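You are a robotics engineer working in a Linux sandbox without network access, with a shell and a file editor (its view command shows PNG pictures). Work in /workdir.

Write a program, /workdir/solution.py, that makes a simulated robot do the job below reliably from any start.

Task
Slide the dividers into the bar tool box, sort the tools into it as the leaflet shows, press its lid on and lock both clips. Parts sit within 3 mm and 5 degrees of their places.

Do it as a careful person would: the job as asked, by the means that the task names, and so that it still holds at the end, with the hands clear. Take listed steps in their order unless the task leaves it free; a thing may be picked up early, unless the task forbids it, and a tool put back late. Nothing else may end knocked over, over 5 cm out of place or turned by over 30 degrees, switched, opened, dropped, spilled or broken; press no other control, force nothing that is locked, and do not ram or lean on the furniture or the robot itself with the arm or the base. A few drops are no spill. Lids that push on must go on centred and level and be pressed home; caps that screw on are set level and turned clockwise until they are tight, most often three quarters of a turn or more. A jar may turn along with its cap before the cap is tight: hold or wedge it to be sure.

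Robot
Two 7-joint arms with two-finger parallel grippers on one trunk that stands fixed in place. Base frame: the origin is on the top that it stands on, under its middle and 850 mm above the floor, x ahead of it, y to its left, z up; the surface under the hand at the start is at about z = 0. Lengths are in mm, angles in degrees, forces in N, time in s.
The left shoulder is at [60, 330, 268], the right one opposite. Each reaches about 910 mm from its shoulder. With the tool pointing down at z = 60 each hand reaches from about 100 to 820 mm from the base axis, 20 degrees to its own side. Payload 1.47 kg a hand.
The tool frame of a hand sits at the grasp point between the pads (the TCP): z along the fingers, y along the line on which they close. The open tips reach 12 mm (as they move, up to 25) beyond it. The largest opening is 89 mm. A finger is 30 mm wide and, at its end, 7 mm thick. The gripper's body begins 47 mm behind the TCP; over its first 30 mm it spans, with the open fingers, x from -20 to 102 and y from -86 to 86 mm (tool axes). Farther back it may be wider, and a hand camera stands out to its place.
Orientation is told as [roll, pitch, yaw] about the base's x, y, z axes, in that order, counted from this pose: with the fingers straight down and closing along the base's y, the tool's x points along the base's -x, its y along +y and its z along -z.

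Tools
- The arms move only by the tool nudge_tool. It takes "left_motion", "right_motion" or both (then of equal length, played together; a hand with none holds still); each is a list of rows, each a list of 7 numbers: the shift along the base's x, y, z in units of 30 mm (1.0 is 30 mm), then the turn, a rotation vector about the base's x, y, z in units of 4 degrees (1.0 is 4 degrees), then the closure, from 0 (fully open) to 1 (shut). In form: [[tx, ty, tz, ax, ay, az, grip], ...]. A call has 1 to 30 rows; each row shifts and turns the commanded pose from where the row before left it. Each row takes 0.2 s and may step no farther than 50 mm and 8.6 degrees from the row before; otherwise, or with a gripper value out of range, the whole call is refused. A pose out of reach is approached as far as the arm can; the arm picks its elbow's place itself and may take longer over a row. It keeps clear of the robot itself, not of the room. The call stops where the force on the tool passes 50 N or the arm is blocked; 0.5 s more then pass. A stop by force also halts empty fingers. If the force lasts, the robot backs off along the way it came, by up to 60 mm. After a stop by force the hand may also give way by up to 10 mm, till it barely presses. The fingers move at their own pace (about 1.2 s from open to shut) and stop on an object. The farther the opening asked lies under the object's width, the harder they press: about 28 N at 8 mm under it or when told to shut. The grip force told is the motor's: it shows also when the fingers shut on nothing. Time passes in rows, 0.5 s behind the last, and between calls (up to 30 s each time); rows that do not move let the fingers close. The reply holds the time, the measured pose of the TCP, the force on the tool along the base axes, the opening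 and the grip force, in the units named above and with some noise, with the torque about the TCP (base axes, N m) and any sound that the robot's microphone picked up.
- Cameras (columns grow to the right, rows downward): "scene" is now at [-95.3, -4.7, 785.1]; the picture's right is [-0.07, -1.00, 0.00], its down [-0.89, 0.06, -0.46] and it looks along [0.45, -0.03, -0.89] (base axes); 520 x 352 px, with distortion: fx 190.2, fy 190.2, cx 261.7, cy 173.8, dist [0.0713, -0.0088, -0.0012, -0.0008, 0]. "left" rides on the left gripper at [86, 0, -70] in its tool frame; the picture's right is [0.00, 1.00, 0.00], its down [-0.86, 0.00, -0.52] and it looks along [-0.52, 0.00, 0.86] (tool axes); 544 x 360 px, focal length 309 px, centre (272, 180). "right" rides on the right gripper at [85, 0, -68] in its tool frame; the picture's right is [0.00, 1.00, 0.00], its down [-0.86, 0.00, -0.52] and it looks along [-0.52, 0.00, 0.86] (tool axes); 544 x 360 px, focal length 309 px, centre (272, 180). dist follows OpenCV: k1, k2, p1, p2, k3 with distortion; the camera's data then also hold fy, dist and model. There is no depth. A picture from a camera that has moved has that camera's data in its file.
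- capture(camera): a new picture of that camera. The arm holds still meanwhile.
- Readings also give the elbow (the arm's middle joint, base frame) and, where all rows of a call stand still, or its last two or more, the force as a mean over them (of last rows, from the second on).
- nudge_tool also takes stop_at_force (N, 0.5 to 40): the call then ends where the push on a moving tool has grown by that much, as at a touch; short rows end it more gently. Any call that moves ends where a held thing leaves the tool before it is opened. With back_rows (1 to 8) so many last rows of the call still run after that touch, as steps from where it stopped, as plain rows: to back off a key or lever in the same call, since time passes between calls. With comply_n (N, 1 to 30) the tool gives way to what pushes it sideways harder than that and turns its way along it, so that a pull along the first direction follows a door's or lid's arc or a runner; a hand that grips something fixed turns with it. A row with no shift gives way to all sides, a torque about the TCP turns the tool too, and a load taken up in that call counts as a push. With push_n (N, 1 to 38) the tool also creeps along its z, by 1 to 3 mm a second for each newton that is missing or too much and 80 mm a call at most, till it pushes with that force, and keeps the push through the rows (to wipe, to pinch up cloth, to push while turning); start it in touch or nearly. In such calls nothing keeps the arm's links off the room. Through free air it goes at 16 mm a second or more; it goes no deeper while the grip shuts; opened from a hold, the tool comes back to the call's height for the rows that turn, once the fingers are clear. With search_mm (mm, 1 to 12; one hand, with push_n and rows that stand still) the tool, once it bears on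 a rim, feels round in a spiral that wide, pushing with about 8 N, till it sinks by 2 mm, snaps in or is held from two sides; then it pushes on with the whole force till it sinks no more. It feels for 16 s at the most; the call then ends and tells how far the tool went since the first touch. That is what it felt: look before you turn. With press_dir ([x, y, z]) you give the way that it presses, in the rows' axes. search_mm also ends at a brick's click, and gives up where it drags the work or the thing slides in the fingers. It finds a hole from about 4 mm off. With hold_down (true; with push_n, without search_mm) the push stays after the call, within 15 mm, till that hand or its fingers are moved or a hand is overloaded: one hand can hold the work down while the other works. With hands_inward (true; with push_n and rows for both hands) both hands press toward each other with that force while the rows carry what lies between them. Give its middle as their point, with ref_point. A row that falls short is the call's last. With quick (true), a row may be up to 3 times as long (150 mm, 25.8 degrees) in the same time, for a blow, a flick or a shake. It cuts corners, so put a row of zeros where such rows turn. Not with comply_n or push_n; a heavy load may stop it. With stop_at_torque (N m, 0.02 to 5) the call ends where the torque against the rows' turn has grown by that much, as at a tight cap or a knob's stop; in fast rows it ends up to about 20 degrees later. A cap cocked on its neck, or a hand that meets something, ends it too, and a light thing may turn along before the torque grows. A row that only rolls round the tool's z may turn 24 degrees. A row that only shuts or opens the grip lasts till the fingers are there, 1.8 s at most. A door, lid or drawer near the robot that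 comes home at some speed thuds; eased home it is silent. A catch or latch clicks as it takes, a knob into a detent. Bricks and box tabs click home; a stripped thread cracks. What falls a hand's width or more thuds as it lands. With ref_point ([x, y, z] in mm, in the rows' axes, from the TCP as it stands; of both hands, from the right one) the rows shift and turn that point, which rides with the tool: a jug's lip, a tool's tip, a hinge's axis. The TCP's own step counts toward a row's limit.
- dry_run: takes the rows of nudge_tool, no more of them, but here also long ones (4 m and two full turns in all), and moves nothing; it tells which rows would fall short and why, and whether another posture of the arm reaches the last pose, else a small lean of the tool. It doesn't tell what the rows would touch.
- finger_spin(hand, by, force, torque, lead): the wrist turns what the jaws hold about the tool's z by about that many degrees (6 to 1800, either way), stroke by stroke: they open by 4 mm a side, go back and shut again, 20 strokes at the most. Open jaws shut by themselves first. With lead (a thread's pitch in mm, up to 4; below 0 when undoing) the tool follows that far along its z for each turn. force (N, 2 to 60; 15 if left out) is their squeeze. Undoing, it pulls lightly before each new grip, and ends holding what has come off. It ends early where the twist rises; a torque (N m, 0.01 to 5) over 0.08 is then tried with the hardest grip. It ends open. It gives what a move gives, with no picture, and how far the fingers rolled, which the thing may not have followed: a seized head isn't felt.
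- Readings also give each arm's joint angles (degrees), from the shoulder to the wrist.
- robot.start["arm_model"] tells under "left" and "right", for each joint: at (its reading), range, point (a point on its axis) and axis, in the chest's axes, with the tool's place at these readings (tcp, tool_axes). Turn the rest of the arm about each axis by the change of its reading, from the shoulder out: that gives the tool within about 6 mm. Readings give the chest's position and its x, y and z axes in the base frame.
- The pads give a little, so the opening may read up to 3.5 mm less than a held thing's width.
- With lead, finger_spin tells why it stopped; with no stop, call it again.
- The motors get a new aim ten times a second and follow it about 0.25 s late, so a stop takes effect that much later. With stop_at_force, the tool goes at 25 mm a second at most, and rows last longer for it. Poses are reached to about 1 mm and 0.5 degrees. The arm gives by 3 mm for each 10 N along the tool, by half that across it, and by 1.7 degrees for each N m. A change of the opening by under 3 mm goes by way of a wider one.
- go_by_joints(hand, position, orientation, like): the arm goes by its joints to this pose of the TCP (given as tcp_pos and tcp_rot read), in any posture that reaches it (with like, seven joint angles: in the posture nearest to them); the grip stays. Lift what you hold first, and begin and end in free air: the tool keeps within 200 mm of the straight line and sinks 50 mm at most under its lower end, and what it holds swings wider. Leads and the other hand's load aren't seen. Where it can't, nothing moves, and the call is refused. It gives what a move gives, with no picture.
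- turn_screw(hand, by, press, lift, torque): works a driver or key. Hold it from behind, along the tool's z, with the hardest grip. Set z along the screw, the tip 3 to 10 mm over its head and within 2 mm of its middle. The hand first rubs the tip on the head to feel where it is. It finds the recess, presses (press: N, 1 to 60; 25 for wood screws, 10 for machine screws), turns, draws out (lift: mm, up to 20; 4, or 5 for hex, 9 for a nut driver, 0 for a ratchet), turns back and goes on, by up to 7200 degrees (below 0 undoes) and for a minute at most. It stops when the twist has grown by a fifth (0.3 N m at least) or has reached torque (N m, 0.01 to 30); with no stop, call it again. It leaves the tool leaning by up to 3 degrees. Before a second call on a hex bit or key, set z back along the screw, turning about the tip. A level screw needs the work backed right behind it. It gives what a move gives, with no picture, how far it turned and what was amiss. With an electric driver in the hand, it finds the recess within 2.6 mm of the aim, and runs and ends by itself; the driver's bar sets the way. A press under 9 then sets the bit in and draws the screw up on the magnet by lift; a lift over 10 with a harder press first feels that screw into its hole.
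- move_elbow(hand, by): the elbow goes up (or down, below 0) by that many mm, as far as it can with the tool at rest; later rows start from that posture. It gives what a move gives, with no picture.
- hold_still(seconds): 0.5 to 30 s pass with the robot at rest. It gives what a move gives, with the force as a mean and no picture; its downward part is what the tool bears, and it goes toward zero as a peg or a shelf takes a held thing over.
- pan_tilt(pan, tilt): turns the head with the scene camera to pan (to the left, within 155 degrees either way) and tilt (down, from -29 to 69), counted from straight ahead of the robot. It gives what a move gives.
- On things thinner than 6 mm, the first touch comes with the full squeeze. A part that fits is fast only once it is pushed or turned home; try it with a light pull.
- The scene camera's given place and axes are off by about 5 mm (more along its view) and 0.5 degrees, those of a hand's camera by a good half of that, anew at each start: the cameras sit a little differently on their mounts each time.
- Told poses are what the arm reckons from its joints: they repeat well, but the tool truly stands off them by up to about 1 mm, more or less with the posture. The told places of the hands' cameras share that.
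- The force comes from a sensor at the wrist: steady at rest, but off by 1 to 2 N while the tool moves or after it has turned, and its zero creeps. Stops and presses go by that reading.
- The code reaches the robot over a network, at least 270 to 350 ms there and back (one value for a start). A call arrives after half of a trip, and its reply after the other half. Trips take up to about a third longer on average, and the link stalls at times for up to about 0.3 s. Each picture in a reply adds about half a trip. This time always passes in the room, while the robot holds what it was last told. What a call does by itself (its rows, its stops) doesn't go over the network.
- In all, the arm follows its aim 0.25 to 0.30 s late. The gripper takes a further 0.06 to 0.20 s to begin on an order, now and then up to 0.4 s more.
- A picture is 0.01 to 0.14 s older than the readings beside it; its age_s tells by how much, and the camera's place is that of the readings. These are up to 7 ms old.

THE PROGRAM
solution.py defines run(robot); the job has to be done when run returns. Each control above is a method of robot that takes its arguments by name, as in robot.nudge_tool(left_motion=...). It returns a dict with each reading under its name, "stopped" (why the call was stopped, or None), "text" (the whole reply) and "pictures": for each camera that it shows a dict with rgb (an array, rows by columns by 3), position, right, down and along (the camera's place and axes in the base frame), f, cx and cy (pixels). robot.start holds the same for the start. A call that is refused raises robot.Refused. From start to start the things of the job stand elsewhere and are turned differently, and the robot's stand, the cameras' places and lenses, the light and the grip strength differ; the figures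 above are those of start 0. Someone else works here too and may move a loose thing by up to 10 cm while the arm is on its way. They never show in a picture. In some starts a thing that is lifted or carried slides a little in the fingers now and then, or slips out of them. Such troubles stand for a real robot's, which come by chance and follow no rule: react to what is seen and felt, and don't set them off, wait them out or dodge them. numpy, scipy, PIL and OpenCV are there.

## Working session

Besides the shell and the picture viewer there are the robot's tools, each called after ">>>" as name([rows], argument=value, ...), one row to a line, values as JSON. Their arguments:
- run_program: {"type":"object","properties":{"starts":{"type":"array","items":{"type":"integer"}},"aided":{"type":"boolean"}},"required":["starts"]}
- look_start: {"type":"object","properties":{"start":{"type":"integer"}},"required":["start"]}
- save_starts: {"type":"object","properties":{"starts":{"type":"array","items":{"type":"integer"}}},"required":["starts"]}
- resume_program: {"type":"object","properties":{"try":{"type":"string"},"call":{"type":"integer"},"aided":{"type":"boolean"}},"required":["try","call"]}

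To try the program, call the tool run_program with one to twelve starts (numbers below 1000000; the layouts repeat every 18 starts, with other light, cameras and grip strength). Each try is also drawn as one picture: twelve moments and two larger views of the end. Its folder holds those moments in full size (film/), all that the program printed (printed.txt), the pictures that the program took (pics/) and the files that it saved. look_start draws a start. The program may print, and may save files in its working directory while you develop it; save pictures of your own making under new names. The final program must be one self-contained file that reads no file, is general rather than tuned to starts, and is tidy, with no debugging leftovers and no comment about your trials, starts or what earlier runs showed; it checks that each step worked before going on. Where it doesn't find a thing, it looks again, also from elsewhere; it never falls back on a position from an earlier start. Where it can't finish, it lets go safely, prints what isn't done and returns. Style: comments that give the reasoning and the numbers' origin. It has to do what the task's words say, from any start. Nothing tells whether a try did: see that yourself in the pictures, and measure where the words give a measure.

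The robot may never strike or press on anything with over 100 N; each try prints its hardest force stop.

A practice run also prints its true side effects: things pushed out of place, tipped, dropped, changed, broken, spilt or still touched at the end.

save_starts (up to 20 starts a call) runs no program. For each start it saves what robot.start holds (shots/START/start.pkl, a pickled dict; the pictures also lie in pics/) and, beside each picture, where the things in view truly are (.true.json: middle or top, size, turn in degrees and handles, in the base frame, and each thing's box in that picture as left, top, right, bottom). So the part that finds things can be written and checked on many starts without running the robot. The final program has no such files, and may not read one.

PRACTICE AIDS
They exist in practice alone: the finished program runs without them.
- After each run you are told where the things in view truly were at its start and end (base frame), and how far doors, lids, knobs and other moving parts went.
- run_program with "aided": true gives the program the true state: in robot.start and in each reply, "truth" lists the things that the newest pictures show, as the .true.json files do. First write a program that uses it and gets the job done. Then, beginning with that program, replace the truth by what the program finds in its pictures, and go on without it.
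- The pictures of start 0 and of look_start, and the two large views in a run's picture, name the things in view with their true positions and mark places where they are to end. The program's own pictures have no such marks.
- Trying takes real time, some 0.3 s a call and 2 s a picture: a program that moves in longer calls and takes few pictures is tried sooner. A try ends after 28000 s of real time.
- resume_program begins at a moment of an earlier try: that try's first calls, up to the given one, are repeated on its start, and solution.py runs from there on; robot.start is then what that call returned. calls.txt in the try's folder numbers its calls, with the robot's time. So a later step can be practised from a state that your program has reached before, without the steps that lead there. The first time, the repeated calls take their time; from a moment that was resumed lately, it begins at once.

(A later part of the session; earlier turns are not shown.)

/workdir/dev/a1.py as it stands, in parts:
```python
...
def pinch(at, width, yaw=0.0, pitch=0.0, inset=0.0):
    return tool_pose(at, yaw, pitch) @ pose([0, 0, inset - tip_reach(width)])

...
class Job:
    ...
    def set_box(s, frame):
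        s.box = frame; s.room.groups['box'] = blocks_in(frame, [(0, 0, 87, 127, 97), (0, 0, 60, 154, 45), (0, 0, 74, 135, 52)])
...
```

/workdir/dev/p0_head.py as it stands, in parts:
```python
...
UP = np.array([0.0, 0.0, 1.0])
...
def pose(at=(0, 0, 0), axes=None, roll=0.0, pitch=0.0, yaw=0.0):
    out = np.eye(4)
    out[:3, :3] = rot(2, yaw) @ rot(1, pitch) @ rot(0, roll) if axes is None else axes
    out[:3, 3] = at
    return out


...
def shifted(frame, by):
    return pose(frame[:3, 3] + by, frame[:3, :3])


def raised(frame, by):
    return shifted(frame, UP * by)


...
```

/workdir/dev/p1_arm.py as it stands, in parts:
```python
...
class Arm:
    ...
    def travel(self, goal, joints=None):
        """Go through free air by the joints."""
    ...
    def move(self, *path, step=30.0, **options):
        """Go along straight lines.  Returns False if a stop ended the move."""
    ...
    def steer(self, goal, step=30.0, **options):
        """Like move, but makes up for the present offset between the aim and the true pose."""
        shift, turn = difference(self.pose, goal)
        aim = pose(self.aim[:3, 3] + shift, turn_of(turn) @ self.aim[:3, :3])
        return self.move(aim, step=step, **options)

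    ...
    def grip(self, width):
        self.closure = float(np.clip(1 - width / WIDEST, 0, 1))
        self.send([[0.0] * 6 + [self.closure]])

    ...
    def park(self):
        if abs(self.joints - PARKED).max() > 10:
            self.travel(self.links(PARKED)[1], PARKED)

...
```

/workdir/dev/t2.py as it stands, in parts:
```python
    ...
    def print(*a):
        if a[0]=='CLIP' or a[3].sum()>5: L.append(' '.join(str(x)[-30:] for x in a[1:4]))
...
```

```bash
cd /workdir/dev; cat p2_eye.py models.py; cat x10.py
```

```text
# ---------------------------------------------------------------------------------------------
# Seeing.  A thing is known by the outlines of a few convex pieces.  Most things are clear or
# white and the steel table glares, so only the direction of an edge counts, not its contrast.
# Pixels and directions in a picture are complex numbers: column + i row.
# ---------------------------------------------------------------------------------------------

# A cue tells what there is more of inside an outline than outside it: weights of red, green, blue.
ANY = None
BLUE, GREEN, YELLOW = (-0.3, -0.3, 0.6), (-0.5, 0.8, -0.3), (0.3, 0.3, -0.6)
LIGHT, DARK = (0.2, 0.2, 0.4), (-0.35, -0.35, -0.1)

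# `where` picks the points of the outline that count, if not all of them do.
Piece = collections.namedtuple('Piece', 'corners cue weight where', defaults=(ANY, 1.0, None))


def ring(radius, *heights):
    turn = np.exp(2j * np.pi * np.arange(24) / 24) * radius * 1.005
    return np.array([(p.real, p.imag, z) for p in turn for z in heights])


def slab(xs, ys, zs, bevel=0.0):
    """The corners of a cuboid; a single number stands for plus and minus that much."""
    spans = [(-s, s) if np.isscalar(s) else s for s in (xs, ys, zs)]
    corners = np.array(list(itertools.product(*spans)), float)
    inward = bevel * np.sign(np.round(corners.mean(0) - corners, 6))
    return np.unique(np.vstack([corners + inward * (1 - axis) for axis in np.eye(3)]), axis=0)


def sample(image, pixels):
    flat = pixels.astype(np.complex64).reshape(len(pixels), -1)
    values = cv2.remap(image, flat.real.copy(), flat.imag.copy(), cv2.INTER_LINEAR)
    return values.reshape(pixels.shape + image.shape[2:])


class View:
    """A picture and its camera; `mount` corrects the camera's told pose and may be improved."""

    def __init__(self, picture, mount=np.eye(4), hidden=()):
        self.rgb = cv2.GaussianBlur(picture['rgb'].astype(np.float32), (0, 0), 0.8)
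        axes = np.array([picture['right'], picture['down'], picture['along']]).T
        self.told = pose(picture['position'], Rotation.from_matrix(axes).as_matrix())
        self.mount = mount
        self.focal, self.centre = picture['f'], picture['cx'] - 0.5 + 1j * (picture['cy'] - 0.5)
        self.dist = picture.get('dist')
        # Most of any picture is plain, so the median slope is that of the grain.
        self.grain = max(float(np.median(length(self.rgb[:, 2:] - self.rgb[:, :-2]))) / 2, 0.8)
        self.open = np.pad(np.ones(np.subtract(self.rgb.shape[:2], 8), np.uint8), 4)
        for ball in hidden:
            at, size = self.project(ball[:3]), (ball[3] + 6) * self.scale(ball[:3])
            if abs(at) < 2000:
                cv2.circle(self.open, (int(at.real), int(at.imag)), int(size), 0, -1)

    def project(self, points, mount=None):
        local = apply(inverse(self.told @ (self.mount if mount is None else mount)), points)
        p = (local[..., 0] + 1j * local[..., 1]) / np.maximum(local[..., 2], 1)
        if self.dist is not None:
            k1, k2, p1, p2, k3 = self.dist
            r2, skew = np.minimum(abs(p) ** 2, 2.5), p2 + 1j * p1
            p = p * (1 + r2 * (k1 + r2 * (k2 + r2 * k3))) + 2 * skew * r2 + np.conj(skew) * p * p
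        return self.centre + self.focal * p

    def scale(self, point):
        """Pixels to the millimetre."""
        return self.focal / max((point - self.told[:3, 3]) @ self.told[:3, 2], 30)

    def shows(self, pixels):
        return sample(self.open, pixels) > 0

    def outline(self, piece, frame):
        """Points of a piece's outline that are in view, their pixels and outward directions."""
        pixels = self.project(apply(frame, piece.corners))
        start = cv2.convexHull(np.float32([pixels.real, pixels.imag]).T, returnPoints=False)[:, 0]
        end = np.roll(start, -1)
        sides = pixels[end] - pixels[start] + 1e-6
        counts = (24 / len(sides) + 48 * abs(sides) / abs(sides).sum()).astype(int)
        side = np.repeat(np.arange(len(sides)), counts)
        share = np.concatenate([np.arange(1, n + 1) / (n + 1) for n in counts])[:, None]
        points = piece.corners[start[side]] * (1 - share) + piece.corners[end[side]] * share
        pixels, outward = self.project(apply(frame, points)), -1j * sides[side] / abs(sides[side])
        counted = piece.where(points) if piece.where else np.ones(len(points), bool)
        shown = self.shows(pixels) & counted
        return points[shown], pixels[shown], outward[shown], piece.weight / max(counted.sum(), 8)

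    def slopes(self, cue, pixels, outward):
        """How steep the picture is across an outline, and from 0 to 1 how like an edge."""
        steps = outward[..., None] * np.array([-0.7 + 1j, -0.7 - 1j, 0.7 + 1j, 0.7 - 1j])
        a, b, c, d = np.moveaxis(sample(self.rgb, pixels[..., None] + steps), -2, 0)
        across, along = (a + b - c - d) / 2.8, (a + c - b - d) / 4
        across, along = [length(s) if cue is ANY else s @ cue for s in (across, along)]
        across = np.maximum(across, 0)
        return across, across ** 4 / (across ** 4 + (3 * along) ** 4 + (2 * self.grain) ** 4)

    def flow(self, cue, blur):
        """Each pixel's edge direction, shorter where it is faint; doubled if it has no sign."""
        image = self.rgb if cue is ANY else self.rgb @ np.float32(cue)
        dx, dy = (cv2.Sobel(image, -1, *order, scale=-1 / 8) for order in ((1, 0), (0, 1)))
        if cue is ANY:
            xx, xy, yy = (cv2.transform(a * b, np.ones((1, 3)))
                          for a, b in ((dx, dx), (dx, dy), (dy, dy)))
            parts, faint = (xx - yy, 2 * xy, xx + yy), 4 * self.grain ** 2
        else:
            parts, faint = (dx, dy, cv2.magnitude(dx, dy)), self.grain
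        x, y, size = (cv2.GaussianBlur(part, (0, 0), blur) for part in parts)
        return cv2.merge([x / (size + faint), y / (size + faint)])


def agreement(pieces, frame, views):
    """The share of a thing's outlines on which the pictures have a fitting edge."""
    found = shown = 0.0
    for view, piece in itertools.product(views, pieces):
        points, pixels, outward, weight = view.outline(piece, frame)
        if len(points):
            near = np.array([-1, 0, 1]) * max(0.7, 0.5 * view.scale(frame[:3, 3]))
            like = view.slopes(piece.cue, pixels[:, None] + outward[:, None] * near,
                               outward[:, None])[1]
            found += weight * like.max(1).sum()
            shown += weight * len(points)
    return found / max(shown, 0.35 * sum(piece.weight for piece in pieces))


def fit(pieces, frame, views, free=(0, 1, 5), mount=None, reaches=(4, 2.5, 1.5, 1.5)):
    """Draw a thing's outlines onto the nearest edges, looking so many mm to either side.

    `free` lists what may change: shifts along (0 to 2) and turns about (3 to 5) the base's
    axes.  A `mount` that is given is improved too, in place.
    """
    def changed(values):
        change = np.zeros(12)
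        change[unknown] = values
        return (pose(frame[:3, 3] + change[:3], turn_of(change[3:6]) @ frame[:3, :3]),
                None if mount is None else pose(change[6:9], turn_of(change[9:])))

    def misfit(values):
        moved, remount = changed(values)
        return np.concatenate([((view.project(apply(moved, points), remount) - edge) / outward).real
                               for view, points, edge, outward, _ in matches])

    unknown = list(free) + ([] if mount is None else list(range(6, 12)))
    # How far off the first guess may be; the last six are the scatter of the cameras' mounts.
    spread = np.array([3, 3, 3, 4, 4, 4, 2.5, 2.5, 5, 0.3, 0.3, 0.3])[unknown]
    values = np.zeros(len(unknown))
    for reach in reaches:
        matches = []
        for view in views:
            found = [nearest_edges(view, piece, changed(values)[0], reach) for piece in pieces]
            if any(found):
                matches.append((view, *map(np.concatenate, zip(*filter(None, found)))))
        if not matches:
            break
        weight, off = np.concatenate([match[-1] for match in matches]), misfit(values)
        slope = np.array([misfit(values + step) - off for step in np.eye(len(values)) / 20]).T * 20
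        for tolerance in np.array([1, 0.7, 0.5, 0.5]) * reach:
            pull = 40 * slope.T * weight / (1 + (off / tolerance) ** 2)
            step = -np.linalg.solve(pull @ slope + np.diag(spread ** -2.0),
                                    pull @ off + values / spread ** 2)
            values, off = values + step, off + slope @ step
        if mount is not None:
            mount[:] = changed(values)[1]
    return changed(values)[0]


def nearest_edges(view, piece, frame, reach):
    points, pixels, outward, weight = view.outline(piece, frame)
    if not len(points):
        return None
    steps = np.linspace(-1, 1, 21)
    reach = max(reach * view.scale(frame[:3, 3]), 2.0)
    steep, like = view.slopes(piece.cue, pixels[:, None] + outward[:, None] * reach * steps,
                              outward[:, None])
    before, middle, after = steep[:, :-2], steep[:, 1:-1], steep[:, 2:]
    merit = (middle >= np.maximum(before, after)) * like[:, 1:-1]
    best = np.arange(len(points)), (merit * np.sqrt(middle) * (1.5 - steps[1:-1] ** 2)).argmax(1)
    peak = steps[1:-1][best[1]] + 0.05 * (after - before)[best] / np.maximum(
        (2 * middle - before - after)[best], 1e-3)
    return points, pixels + outward * reach * peak.clip(-1, 1), outward, weight * merit[best]


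def search(pieces, start, views, radius, turns=(0,), count=1, step=3.0):
    """The likeliest poses of a thing, shifted level from `start` and turned by one of `turns`.

    The pictures' edges are laid onto the level of each piece's top, where those of the thing
    coincide, and the piece's plan is slid over them.
    """
    plans = [piece.corners @ start[:3, :3].T for piece in pieces]
    rim = int(max(length(plan[:, :2]).max() for plan in plans) / step) + 2
    nx, ny = (np.broadcast_to(radius, 2) // step).astype(int)
    grid = np.mgrid[-nx - rim:nx + rim + 1, -ny - rim:ny + rim + 1, 0:1][..., 0].transpose(1, 2, 0)
    layers = []
    for piece, plan in zip(pieces, plans):
        power = 2 if piece.cue is ANY else 1
        level = grid * step + start[:3, 3] + UP * plan[:, 2].max()
        total, seen = 0, 0
        for view in views:
            pixels = view.project(level)
            flow = view.flow(piece.cue, max(0.5 * step * view.focal / view.told[2, 3], 0.6))
            x_axis = np.gradient(pixels, axis=0) + 1j * np.gradient(pixels, axis=1)
            shown = view.shows(pixels)
            total += shown * (sample(flow, pixels) @ [1, -1j]) * (x_axis / abs(x_axis)) ** power
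            seen += shown
        hull = cv2.convexHull(np.float32(plan[:, :2]))[:, 0] @ [1, 1j]
        sides = np.roll(hull, -1) - hull
        marks = np.array([(corner + side * (k + 0.5) / n, -1j * side / abs(side))
                          for corner, side in zip(hull, sides)
                          for n in [1 + int(20 * abs(side) / abs(sides).sum())] for k in range(n)])
        if piece.where:
            points = [(p.real, p.imag, plan[:, 2].max()) for p in marks[:, 0]]
            marks = marks[piece.where(points @ start[:3, :3])]
        edges = total / (seen + 0.3) * piece.weight / max(len(marks), 1)
        layers.append((np.float32(edges.real), np.float32(edges.imag), power, marks))
    best = np.full((2 * nx + 1, 2 * ny + 1), -np.inf, np.float32)
    best_turn = np.zeros_like(best)
    for turn in turns:
        votes = np.zeros_like(best)
        for real, imag, power, marks in layers:
            for point, outward in marks * np.exp(1j * np.radians(turn)):
                i, j = rim + round(point.real / step), rim + round(point.imag / step)
                window, wanted = np.s_[i:i + 2 * nx + 1, j:j + 2 * ny + 1], complex(outward ** power)
                votes += real[window] * wanted.real + imag[window] * wanted.imag
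        best_turn[votes > best] = turn
        best = np.maximum(best, votes)
    peaks = np.argwhere(best == cv2.dilate(best, np.ones((7, 7))))
    peaks = peaks[np.argsort(-best[tuple(peaks.T)])[:count]]
    return [pose(start[:3, 3] + step * np.array([i - nx, j - ny, 0]),
                 rot(2, best_turn[i, j]) @ start[:3, :3]) for i, j in peaks]


def prism(half): return np.array([(x, 6.7*np.cos(a) + 3.3*np.cos(a+d), 6.7*np.sin(a) + 3.3*np.sin(a+d)) for x in (-half, half) for a in np.arange(6)*np.pi/3 for d in (-.4,.4)])
M = {
'bar tool box': [Piece(slab((e*142,e*153.5),43.5,(53,)),BLUE,1,lambda p:abs(p[:,0])>147) for e in(1,-1)]+[Piece(slab(119.3,90.3,(86,),5),DARK), Piece(slab(123,94,(86,),6),LIGHT), Piece(slab(120.6,90.8,(4,),3),ANY,.5)],
'small measuring cup': [Piece(ring(26.8,24),LIGHT,.5),Piece(ring(24.8,24),DARK,.5),Piece(ring(26.3,24)),Piece(np.vstack([ring(25,22),ring(17,-24)]),ANY,1,lambda p:p[:,2]<18)],
'sticker roll': [Piece(ring(29,20)),Piece(ring(20.2,20),DARK,2),Piece(ring(29,-20,20))],
'spare charger': [Piece(slab(19.5,11.5,(12,),2),LIGHT,.5),Piece(slab(20,12,(-29,13),2),ANY,1.5)],
'cased whisk': [Piece(ring(27,52)),Piece(ring(27,-52,52)),Piece(np.vstack([ring(23.5,46),ring(11,-5)]),DARK,1)],
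'white': [Piece(prism(100),LIGHT),Piece(prism(13.2),GREEN)],
'black': [Piece(prism(100),DARK,2),Piece(prism(14),LIGHT,1,lambda p:abs(p[:,0])>13.9)],
'tool box lid': [Piece(slab(48,7,(10,18),1),BLUE,1),Piece(slab(119,89,(-8,),4),YELLOW),Piece(slab(127,97,(-18,-5),2))],
'long divider': [Piece(slab(119,1.5,27.5),BLUE)],
'cross divider': [Piece(slab(64,1.5,27.5),BLUE)],
'short divider': [Piece(slab(38.5,1.5,27.5),BLUE)],
'tray': [Piece(slab(140,155,(10,),8),YELLOW)],
}
GUIDES=[Piece(apply(pose([u,v,0],yaw=y),slab((-4,0),3.5,(4,48)))) for u,v,y in((120,41.5,0),(-120,41.5,180),(-120,-25,180),(-40.5,-90,-90),(40.5,-90,-90))]+[Piece(slab(30,(-92,),(41,57)),ANY,2)]
M['rack']=[Piece(slab(h,1.5,27.5)+[x,y,0],BLUE) for h,x,y in((119,0,0),(64,75,-40),(64,-75,-40),(38.5,-95,-80))]
def run(robot):
    job = Job(robot); T = {}; L, R = job.arms
    for a in job.arms: a.park()
    robot.pan_tilt(pan=0, tilt=56); SPY.tag = 'scene'
    for t in robot.start['truth'] + robot.capture(camera='scene')['truth']: T[t['name'], tuple(t['centre'])] = t
    job.know(T.values())
    for a in (R, L):
        SPY.tag = 'survey'
        for x, y in ((340, 540), (430, 330), (450, 90), (270, 180), (120, 110)):
            try: a.look([x, a.side * y, 0], 430, spins=[a.outward([x, a.side * y]) + 90 + d for d in (0, 30, -30)])
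            except NoWay as e: print('TROUBLE', e)
            for t in SPY.now: T[t['name'], tuple(t['centre'])] = t
    pickle.dump(list(T.values()), open('truth.pkl', 'wb')); job.know(T.values())
    y = heading(job.box[:, 0])
    for a in (L, R):
        SPY.tag = 'cal'
        for u, d, sp in ((-90, 340, 0), (0, 270, 0), (0, 270, 180), (90, 340, 180)):
            try: a.look(apply(job.box, [u, 0, 50]), d, spins=[y + sp])
            except NoWay as e: print('TROUBLE', e)
        for n, t in job.things.items():
            if (t.pose[1, 3] > 0) == (a is L):
                SPY.tag = 'close ' + n
                try: a.look(t.pose[:3, 3] + UP * t.half[2], 170 + .6 * t.half[0])
                except NoWay as e: print('TROUBLE', e)
def finish(): pass
```

```bash
cd /workdir/dev; cat lib.py vlib.py v2.py v4.py v5.py
```

```text
import pickle, cv2, numpy as np, glob, json, sys, time
import os
if os.path.exists("/tmp/m.png"): os.remove("/tmp/m.png")
np.set_printoptions(precision=2, suppress=True, linewidth=200)
def load(run, start):
    p = f'/workdir/runs/{run:03d}_start{start}/shots.pks'
    if os.path.exists(p):
        f = open(p, 'rb'); S = []
        while f.peek(1): S.append(pickle.load(f))
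        return S
    S = pickle.load(open(f'/workdir/runs/{run:03d}_start{start}/shots.pkl', 'rb'))
    return S
def rgb(s): return s['rgb'] if 'rgb' in s else cv2.imdecode(s['png'], 1)
def mont(ims, cols, out='/tmp/m.png', scale=1, labels=None):
    ims = [cv2.resize(np.ascontiguousarray(i if i.ndim == 3 else np.dstack([i] * 3)).astype(np.uint8), None, fx=scale, fy=scale, interpolation=cv2.INTER_AREA if scale < 1 else cv2.INTER_CUBIC) for i in ims]
    h = max(i.shape[0] for i in ims); w = max(i.shape[1] for i in ims); rows = -(-len(ims) // cols)
    M = np.zeros((rows * h, cols * w, 3), np.uint8)
    for k, i in enumerate(ims):
        if labels: cv2.putText(i, str(labels[k]), (3, 13), 0, .45, (255, 40, 40), 1, cv2.LINE_AA)
        M[k // cols * h:k // cols * h + i.shape[0], k % cols * w:k % cols * w + i.shape[1]] = i
    cv2.imwrite(out, M[..., ::-1])
from lib import *
for f in ('p0_head','p1_arm','p2_eye'): exec(compile(open(f'/workdir/dev/{f}.py').read(), f, 'exec'))
def mkview(s, mount=None):
    p = dict(s, rgb=rgb(s))
    if s['hand'] == 'scene': return View(p)
    return View(p, np.eye(4) if mount is None else mount, place_balls(s['pose'], hand_balls(s['w'])[:-6]))
def draw(v, pieces, F, im=None, k=1, col=(255,0,0)):
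    if im is None: im = cv2.resize(np.clip(v.rgb,0,255).astype(np.uint8), None, fx=k, fy=k, interpolation=cv2.INTER_CUBIC)
    for p in pieces:
        for z in v.outline(p, F)[1]: cv2.circle(im, (int(((z.real+.5)*k-.5)*16), int(((z.imag+.5)*k-.5)*16)), 10, col, -1, cv2.LINE_AA, 4)
    return im
def crop(im, v, F, k, r):
    c = v.project(F[:3,3]); return cv2.getRectSubPix(im, (2*r, 2*r), (float(c.real*k), float(c.imag*k)))
def tpose(t): return pose(t['centre'], yaw=t.get('yaw', 0))
def rect(v, F, xs, ys, z, s):
    X, Y = np.meshgrid(np.arange(*xs, s), np.arange(ys[1], ys[0], -s))
    return sample(v.rgb, v.project(apply(F, np.dstack([X, Y, X*0+z])))).clip(0,255).astype(np.uint8)
RUNS = {st: 18 if st < 20 else 19 if st < 28 else 20 for st in range(18, 36)}
def truths(st):
    T = []
    for t in pickle.load(open(f'/workdir/runs/{RUNS[st]:03d}_start{st}/truth.pkl', 'rb')):
        if not any(u['name'] == t['name'] and length(np.subtract(u['centre'], t['centre'])) < 9 for u in T): T.append(t)
    return T
def tget(T, name): return [tpose(t) for t in T if t['name'] == name]
from vlib import *
exec(open('models.py').read()); CAL={}
for st in RUNS:
    S=load(RUNS[st],st); F0=at_height(tget(truths(st),'bar tool box')[0],0); o=[]
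    for h in('left','right'):
        m=np.eye(4); V=[mkview(s,m) for s in S if s['tag']=='cal' and s['hand']==h]; t0=time.time()
        F=fit(M['bar tool box'][:2],F0,V,mount=m,reaches=(8,4)); F=fit(M['bar tool box'],F,V,mount=m); CAL[st,h]=m
        o.append(F); d=difference(np.eye(4),m)
        print(st if h=='left' else '',h[0],d[0].round(1),d[1].round(1),'%.2f'%agreement(M['bar tool box'],F,V),'g %.2f/%.2f'%(agreement(GUIDES,F,V),agreement(GUIDES,F@pose(yaw=180),V)),end='')
    d=difference(*o); e=difference(F0,o[0]); print(' LR',np.r_[d[0][:2],d[1][2]].round(1),'T',e[0][:2].round(1))
print(time.time()-t0); pickle.dump(CAL,open('cal18.pkl','wb'))
from vlib import *
exec(open('models.py').read()); CAL=pickle.load(open('cal18.pkl','rb')); R={}
Z={'bar tool box':0,'small measuring cup':27,'sticker roll':23,'spare charger':32,'cased whisk':55.5,'white':13,'black':13,'tool box lid':24,'long divider':33.6,'cross divider':33.6,'short divider':33.6,'tray':0,'rack':33.6}
names=[n for n in M if len(sys.argv)<2 or any(a in n for a in sys.argv[1:])]
for st in RUNS:
    S=load(RUNS[st],st); T=truths(st)
    V=[mkview(s,CAL[st,s['hand']]) for s in S if s['tag']=='survey']; V0=[mkview(s) for s in S if s['tag']=='survey']
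    for n in names:
        t0=time.time(); rnd=n[:2] in('sm','st','ca'); W=V0 if 'bar' in n else V
        P=[np.array(t['centre'][:2]) for t in T if t['name']==n.replace('rack','long divider') or (n=='tray' and n in t['name']) or (n in('white','black') and 'straw' in t['name'])]
        k=1 if n in('white','black') else len(P)
        size=max(length(p.corners[:,:2]).max() for p in M[n])
        C=search(M[n],pose([300,0,Z[n]]),W,(360,660),(0,) if rnd else np.arange(0,360 if n=='rack' else 180,min(15,300/size)),k+(10 if 'div' in n else 4)); t1=time.time()
        out=[]
        for i,F in enumerate(C):
            U=sorted([v for v in W if v.shows(v.project(F[None,:3,3]))[0]],key=lambda v:abs(v.project(F[:3,3])-v.centre))[:3]
            F=fit(M[n],F,U,(0,1) if rnd else (0,1,5),reaches=(5,3,2)); out.append((agreement(M[n],F,U),min(length(F[:2,3]-p) for p in P),i,F[:2,3]))
        good=[o for o in out if o[1]<7][:k]; bad=[o for o in out if o[1]>12]
        R.setdefault(n,[]).append([min(o[0] for o in good) if len(good)==k else 0,max([o[0] for o in bad]+[0]),max([o[2] for o in good]+[0])-k+1,t1-t0,time.time()-t1])
        if R[n][-1][0]<R[n][-1][1]+.05: print(st,n,[(round(o[0],2),int(o[1])) for o in out])
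for n,r in R.items():
    r=np.array(r); print(n,'true',np.percentile(r[:,0],[0,15,50]),'false',np.percentile(r[:,1],[50,85,100]),'rank',r[:,2].max(),'time',r[:,3:].mean(0))
from vlib import *
sheet=apply(pose(pitch=27),slab((0,),210,148.5))
LEAF=[Piece(sheet,LIGHT)]
# the two long edges, each on its own level
EDG=[Piece(slab((-67,67),210,(z,)),LIGHT,1,lambda p,z=z:p[:,0]*np.sign(z)>40) for z in(-132,132)]
JUG=[Piece(ring(92,298),LIGHT),Piece(np.vstack([ring(96,270,295),ring(72,0)]),ANY)]
JUG2=[Piece(p.corners*[.95,.95,.9],p.cue) for p in JUG]
PAIR=JUG+[Piece(p.corners+[144,-130,0],p.cue) for p in JUG2]
ims=[]
for st in RUNS:
    S=load(RUNS[st],st); T=truths(st); v=mkview(S[0]); o=[]
    for P,Q,F,r,turns in((EDG,LEAF,pose([650,0,133]),(200,500),range(-24,25,2)),(JUG,JUG,pose([600,0,0]),(300,700),(0,)),(JUG2,JUG2,pose([600,0,0]),(300,700),(0,))):
        C=[fit(Q,c,[v],(0,1,5) if len(turns)>1 else (0,1),reaches=(12,8,8)) for c in search(P,F,[v],r,turns,4,step=5)]
        a=np.array([agreement(Q,c,[v]) for c in C]); o.append((C[a.argmax()],np.sort(a)[::-1][:2],Q))
    L=tget(T,'tool box leaflet'); P=tget(T,'water pitcher lid')[0][:2,3]
    print(st,int(v.focal),(o[0][0][:2,3]-L[0][:2,3]).round() if L else '',o[0][1],(o[1][0][:2,3]-P).round(),o[1][1],(o[2][0][:2,3]-P-[144,-130]).round(),o[2][1])
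    im=None
    for F,a,Q in o: im=draw(v,Q,F,im,2)
    ims.append(im[:330,130:660])
mont(ims[:3],3)
```

```bash
cd /workdir; for i in 1 2 3 4 5 6 7 8 9 10 11 12; do echo "== $i"; grep -h -E "^CLIP|TROUBLE|MOVED" runs/017_start$i/log.txt | cut -c1-170; grep RESULT runs/017_start$i/log.txt | tail -1 | cut -c1-200; done
```

```text
== 1
TROUBLE sticker roll NoWay('the left arm finds no clear way to [ 172. -152.  169.]')
TROUBLE small measuring cup1 NoWay('the right arm finds no clear way to [103. 200. 177.]')
CLIP 0 left [30.   0.   0.  32.   0.6  1.3]
CLIPHEARD 
CLIP 180 left [ 40.  -25.    0.   27.7   0.1   3. ]
TROUBLE clip NoWay('the left arm finds no clear way to [  56. -119.  143.]')
RESULT [('right lid clip', [136.0, -0.0, 83.0], None, 30.5), ('left lid clip', [-138.0, 0.0, 58.0], None, 150.0)]
== 2
CLIP 0 right [ 40.    0.  180.   27.8   0.    0.5]
CLIPHEARD 
CLIP 180 left [ 20.    0.  180.   36.6   0.4   1. ]
CLIPHEARD heard: click
RESULT [('left lid clip', [-130.0, 1.0, 85.0], None, -0.0), ('right lid clip', [137.0, -0.0, 83.0], None, 31.0)]
== 3
TROUBLE small measuring cup1 Trouble('missed small measuring cup1')
CLIP 0 left [ 20.    0.  180.   11.4   0.    2.7]
TROUBLE clip NoWay('the left arm finds no clear way to [ 129. -184.  151.]')
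CLIP 180 right [20.   0.   0.   8.3  0.2  2.7]
CLIPHEARD heard: click
RESULT [('left lid clip', [-129.0, 1.0, 85.0], None, -0.0), ('right lid clip', [138.0, 1.0, 58.0], None, 150.0)]
== 4
MOVED low sticker roll (array([-35.,  86.,   0.]), array([0., 0., 0.]))
TROUBLE small measuring cup2 NoWay('the right arm finds no clear way to [233. 256. 179.]')
TROUBLE white straws NoWay('the left arm finds no clear way to [ 212. -239.  148.]')
TROUBLE black straws NoWay('the left arm finds no clear way to [ 224. -202.  152.]')
CLIP 0 left [ 30.   0. 180.  32.   0.   2.]
CLIPHEARD heard: click
CLIP 180 right [ 20.    0.  180.    6.6   0.3   1.8]
CLIPHEARD heard: click
RESULT [('right lid clip', [129.0, -0.0, 85.0], None, -0.0), ('left lid clip', [-129.0, 0.0, 85.0], None, -0.0)]
== 5
TROUBLE spare charger NoWay('no grasp for spare charger')
TROUBLE black straws NoWay('the right arm finds no clear way to [ 255. -359.  148.]')
CLIP 0 right [ 20.    0.  180.    6.6   0.3   0.7]
CLIPHEARD heard: click
CLIP 180 left [ 30.    0.  180.   32.    0.1   0.8]
CLIPHEARD heard: click
RESULT [('left lid clip', [-129.0, -0.0, 85.0], None, -0.0), ('right lid clip', [128.0, 0.0, 85.0], None, -0.0)]
== 6
TROUBLE small measuring cup1 Trouble('missed small measuring cup1')
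TROUBLE clip NoWay('clip')
CLIP 180 right [30.  25.   0.  31.5  0.   1.1]
TROUBLE clip NoWay('the right arm finds no clear way to [187.   5. 148.]')
RESULT [('tool box lid', [0.0, -0.0, 97.0], 0, None)]
== 7
TROUBLE long divider Trouble('rim')
TROUBLE cross divider0 Trouble('rim')
BOXMOVED inspect [23.  3.  0.]
TROUBLE small measuring cup2 NoWay('the right arm finds no clear way to [102. 149. 178.]')
CLIP 0 left [ 40.  -25.  180.   27.7   0.    3.7]
TROUBLE clip NoWay('the left arm finds no clear way to [  92. -135.  143.]')
CLIP 180 left [20.   0.   0.  34.7  0.5  1.9]
CLIPHEARD heard: click
RESULT [('left lid clip', [-128.0, 0.0, 85.0], None, -0.0), ('right lid clip', [138.0, -0.0, 58.0], None, 150.0)]
== 8
TROUBLE sticker roll Trouble('the left arm was stopped: stopped (left hand): the held thing left the tool; the commanded pose is now the measured one')
TROUBLE small measuring cup2 NoWay('the right arm finds no clear way to [230. 243. 179.]')
TROUBLE clip NoWay('clip')
CLIP 180 right [ 30.    0.  180.   32.    0.    0.1]
CLIPHEARD 
RESULT [('left lid clip', [-135.0, -0.0, 84.0], None, 23.5), ('right lid clip', [138.0, 0.0, 58.0], None, 150.0)]
== 9
TROUBLE sticker roll NoWay('no grasp for sticker roll')
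TROUBLE clip NoWay('clip')
CLIP 180 left [ 30.    0.  180.   32.    0.1   0.3]
TROUBLE clip NoWay('the left arm finds no clear way to [ 207. -118.  147.]')
RESULT [('tool box lid', [0.0, 0.0, 97.0], 0, None)]
== 10
TROUBLE small measuring cup1 NoWay('the left arm finds no clear way to [ -1. 146. 177.]')
MOVED low small measuring cup2 (array([-9., 54.,  0.]), array([0., 0., 0.]))
TROUBLE cased whisk NoWay('the left arm finds no clear way to [ 215. -191.  181.]')
TROUBLE black straws Trouble('missed black straws')
CLIP 0 left [ 20.    0.  180.   22.4   0.3   2.3]
CLIPHEARD 
TROUBLE clip NoWay('clip')
RESULT [('right lid clip', [137.0, -0.0, 83.0], None, 30.9), ('left lid clip', [-139.0, -0.0, 58.0], None, 150.0)]
== 11
TROUBLE short divider NoWay('the right arm finds no clear way to [214. 254. 180.]')
TROUBLE sticker roll NoWay('the right arm finds no clear way to [126. 193. 169.]')
TROUBLE lid Lost('lid')
CLIP 0 right [ 40.  -25.  180.   27.7   0.    2.4]
CLIPHEARD 
BOXMOVED inspect [ 0. 20.  0.]
CLIP 180 left [40.  25.   0.  27.7  0.4  0.9]
CLIPHEARD 
BOXMOVED inspect [ -3. -19.   0.]
RESULT [('left lid clip', [-145.0, -1.0, 74.0], None, 78.1), ('right lid clip', [144.0, 0.0, 77.0], None, 68.4)]
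== 12
CLIP 0 right [ 40.    0.  180.   27.8   0.    0.3]
CLIPHEARD 
CLIP 180 left [ 20.    0.  180.   36.6   0.2   0.5]
CLIPHEARD heard: click
RESULT [('left lid clip', [-130.0, 1.0, 85.0], None, -0.0), ('right lid clip', [135.0, -0.0, 84.0], None, 26.8)]
```

View /workdir/runs/021_start2/film.png

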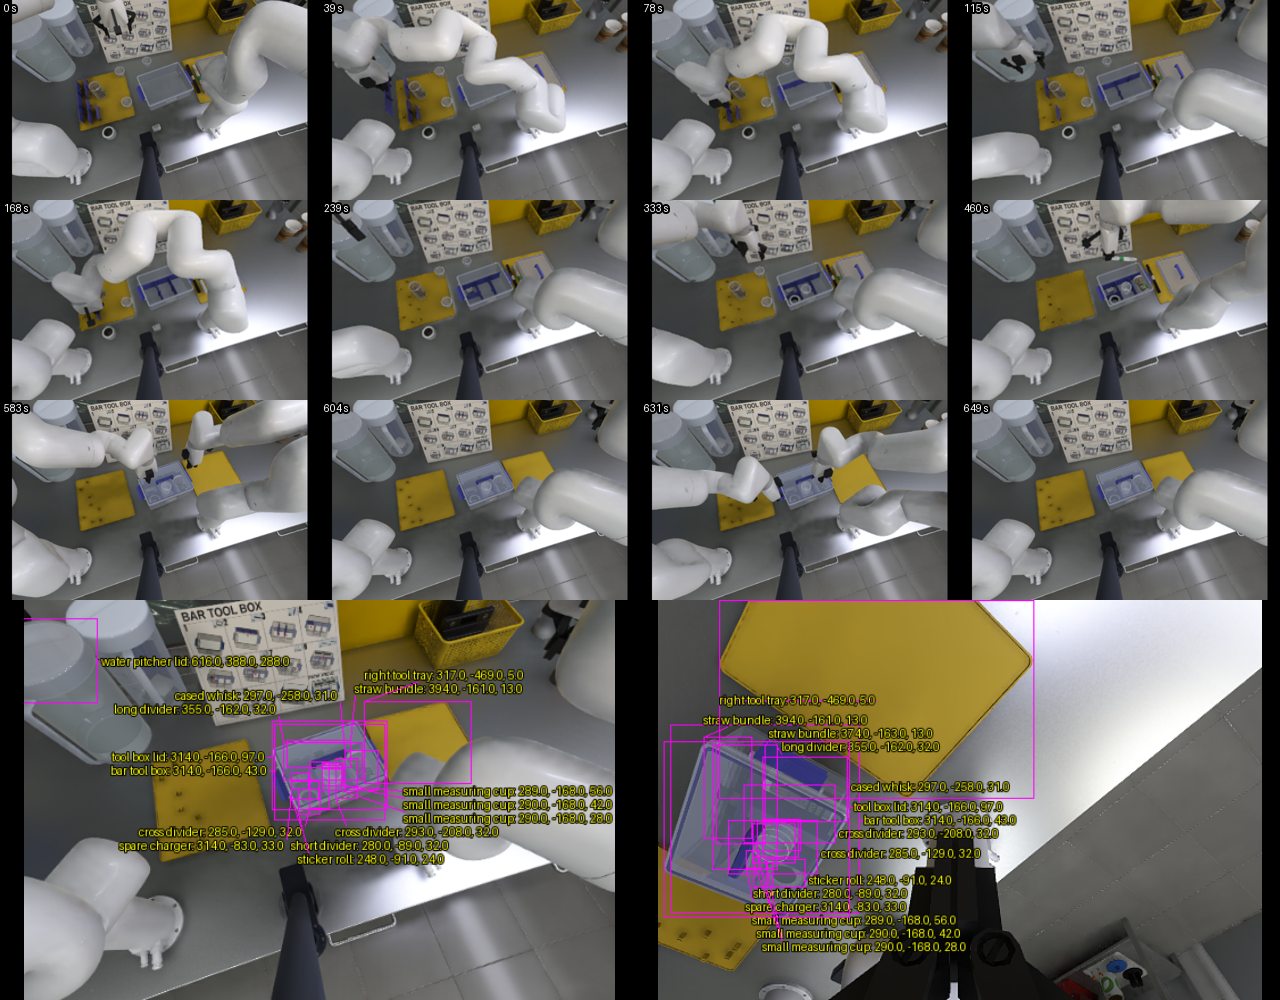

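```bash
cd /workdir/dev; cat > x12.py <<'E'
def run(robot):
    job = Job(robot); L, R = job.arms
    for a in job.arms: a.closure = 1 - a.width / 89
    def state():
        T = robot.capture(camera=arm.name)['truth']
        print('STATE', {t['name'][:5]: t.get('now', (t['centre'], t.get('yaw'))) for t in T if 'clip' in t['name'] or 'bar' in t['name'] or 'whisk' in t['name']})
    for a in job.arms: a.park()
    t = [t for t in robot.capture(camera='scene')['truth'] if t['name'] == 'bar tool box'][0]; job.set_box(pose([*t['centre'][:2], 0], yaw=t['yaw']))
    for end, arm, side in ((0, R, -1), (180, L, 1)):
        E = job.box @ pose(yaw=end)
        f = lambda u, v, z: E @ pose([u, side * v, z], roll=-side * 25) @ pinch([0, -side * 44.5, 0], 89, 180)
        arm.grip(89); arm.travel(f(158, 52, 125))
        arm.steer(f(158, 52, 50)); arm.steer(f(158, 37, 28), step=5); state()
        arm.move(f(158, 37, 60), step=4); state()
        arm.move(f(158, 37, 104), step=4); state()
        arm.steer(f(132, 28, 106), step=8)
        arm.move(raised(arm.aim, -14), step=2, stop_at_force=4); state()
        arm.move(raised(arm.aim, -4), step=2); state(); arm.heard = ''
        for k in range(7):
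            arm.move(shifted(arm.aim, E[:3, 0] * -3 - UP * .4), step=1.6); state()
            if 'click' in arm.heard: break
        arm.move(raised(arm.aim, 8), step=2); arm.move(raised(arm.aim, 40)); state(); arm.park()
def finish(): pass
E
cat p0_head.py p2_eye.py p1_arm.py a1.py x12.py dbg.py | sed "s/self.camera = inverse.*/self.camera = None/" > ../solution.py
```

```text
(no output)
```

>>> resume_program(try="runs/017_start2", call=324, aided=true)

```text
start 2: the program ran to its end; ended at 647 s after 71 calls; force stops 0; side effects: none; picture: runs/022_start2/film.png
truly, at the start (base frame, mm): bar tool box middle [310.0, -167.0, 43.0], turned -84.0 degrees; long divider middle [357.0, 286.0, 34.0], turned 1.0 degrees; cross divider middle [432.0, 247.0, 34.0], turned 1.0 degrees; cross divider middle [282.0, 245.0, 34.0], turned 1.0 degrees; short divider middle [262.0, 205.0, 34.0], turned 1.0 degrees; sticker roll middle [146.0, 170.0, 20.0], turned -56.0 degrees; spare charger middle [101.0, -58.0, 29.0], turned -84.0 degrees; cased whisk middle [377.0, 183.0, 59.0], turned 7.0 degrees; straw bundle middle [326.0, -348.0, 15.0], turned -1.0 degrees; straw bundle middle [312.0, -385.0, 15.0], turned -1.0 degrees; small measuring cup middle [273.0, 53.0, 30.0], turned 41.0 degrees; small measuring cup middle [477.0, 52.0, 30.0], turned -110.0 degrees; small measuring cup middle [507.0, -116.0, 24.0], turned 1.0 degrees; tool box lid middle [316.0, -505.0, 24.0], turned -1.0 degrees; tool box leaflet middle [681.0, -99.0, 133.0], turned -92.0 degrees; left lid clip middle [295.0, -29.0, 58.0], turned to 149.5 degrees (shut 0.0, open 150.0)
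truly, at the end (base frame, mm): bar tool box middle [319.0, -164.0, 43.0], turned -84.0 degrees; long divider middle [361.0, -159.0, 32.0], turned 96.0 degrees; cross divider middle [298.0, -206.0, 32.0], turned 6.0 degrees; cross divider middle [290.0, -126.0, 32.0], turned 6.0 degrees; short divider middle [286.0, -87.0, 32.0], turned -84.0 degrees; sticker roll middle [253.0, -89.0, 24.0], turned -125.0 degrees; spare charger middle [320.0, -81.0, 33.0], turned -84.0 degrees; cased whisk middle [302.0, -255.0, 31.0], turned -84.0 degrees; straw bundle middle [380.0, -161.0, 13.0], turned 96.0 degrees; straw bundle middle [399.0, -159.0, 13.0], turned 96.0 degrees; small measuring cup middle [295.0, -166.0, 56.0], turned -144.0 degrees; small measuring cup middle [295.0, -166.0, 42.0], turned -163.0 degrees; small measuring cup middle [295.0, -165.0, 28.0], turned -24.0 degrees; tool box lid middle [319.0, -164.0, 97.0], turned 96.0 degrees; right tool tray middle [317.0, -469.0, 5.0], turned -91.0 degrees; water pitcher lid middle [616.0, 388.0, 288.0], turned -111.0 degrees
truly, parts that move: left lid clip turns from 0 (shut) to 150 (open) degrees: 149.5 at the start, 65.9 to 150 on the way, 66.1 at the end; right lid clip turns from 0 (shut) to 150 (open) degrees: 149.9 at the start, 121.4 to 149.9 on the way, 121.9 at the end
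```

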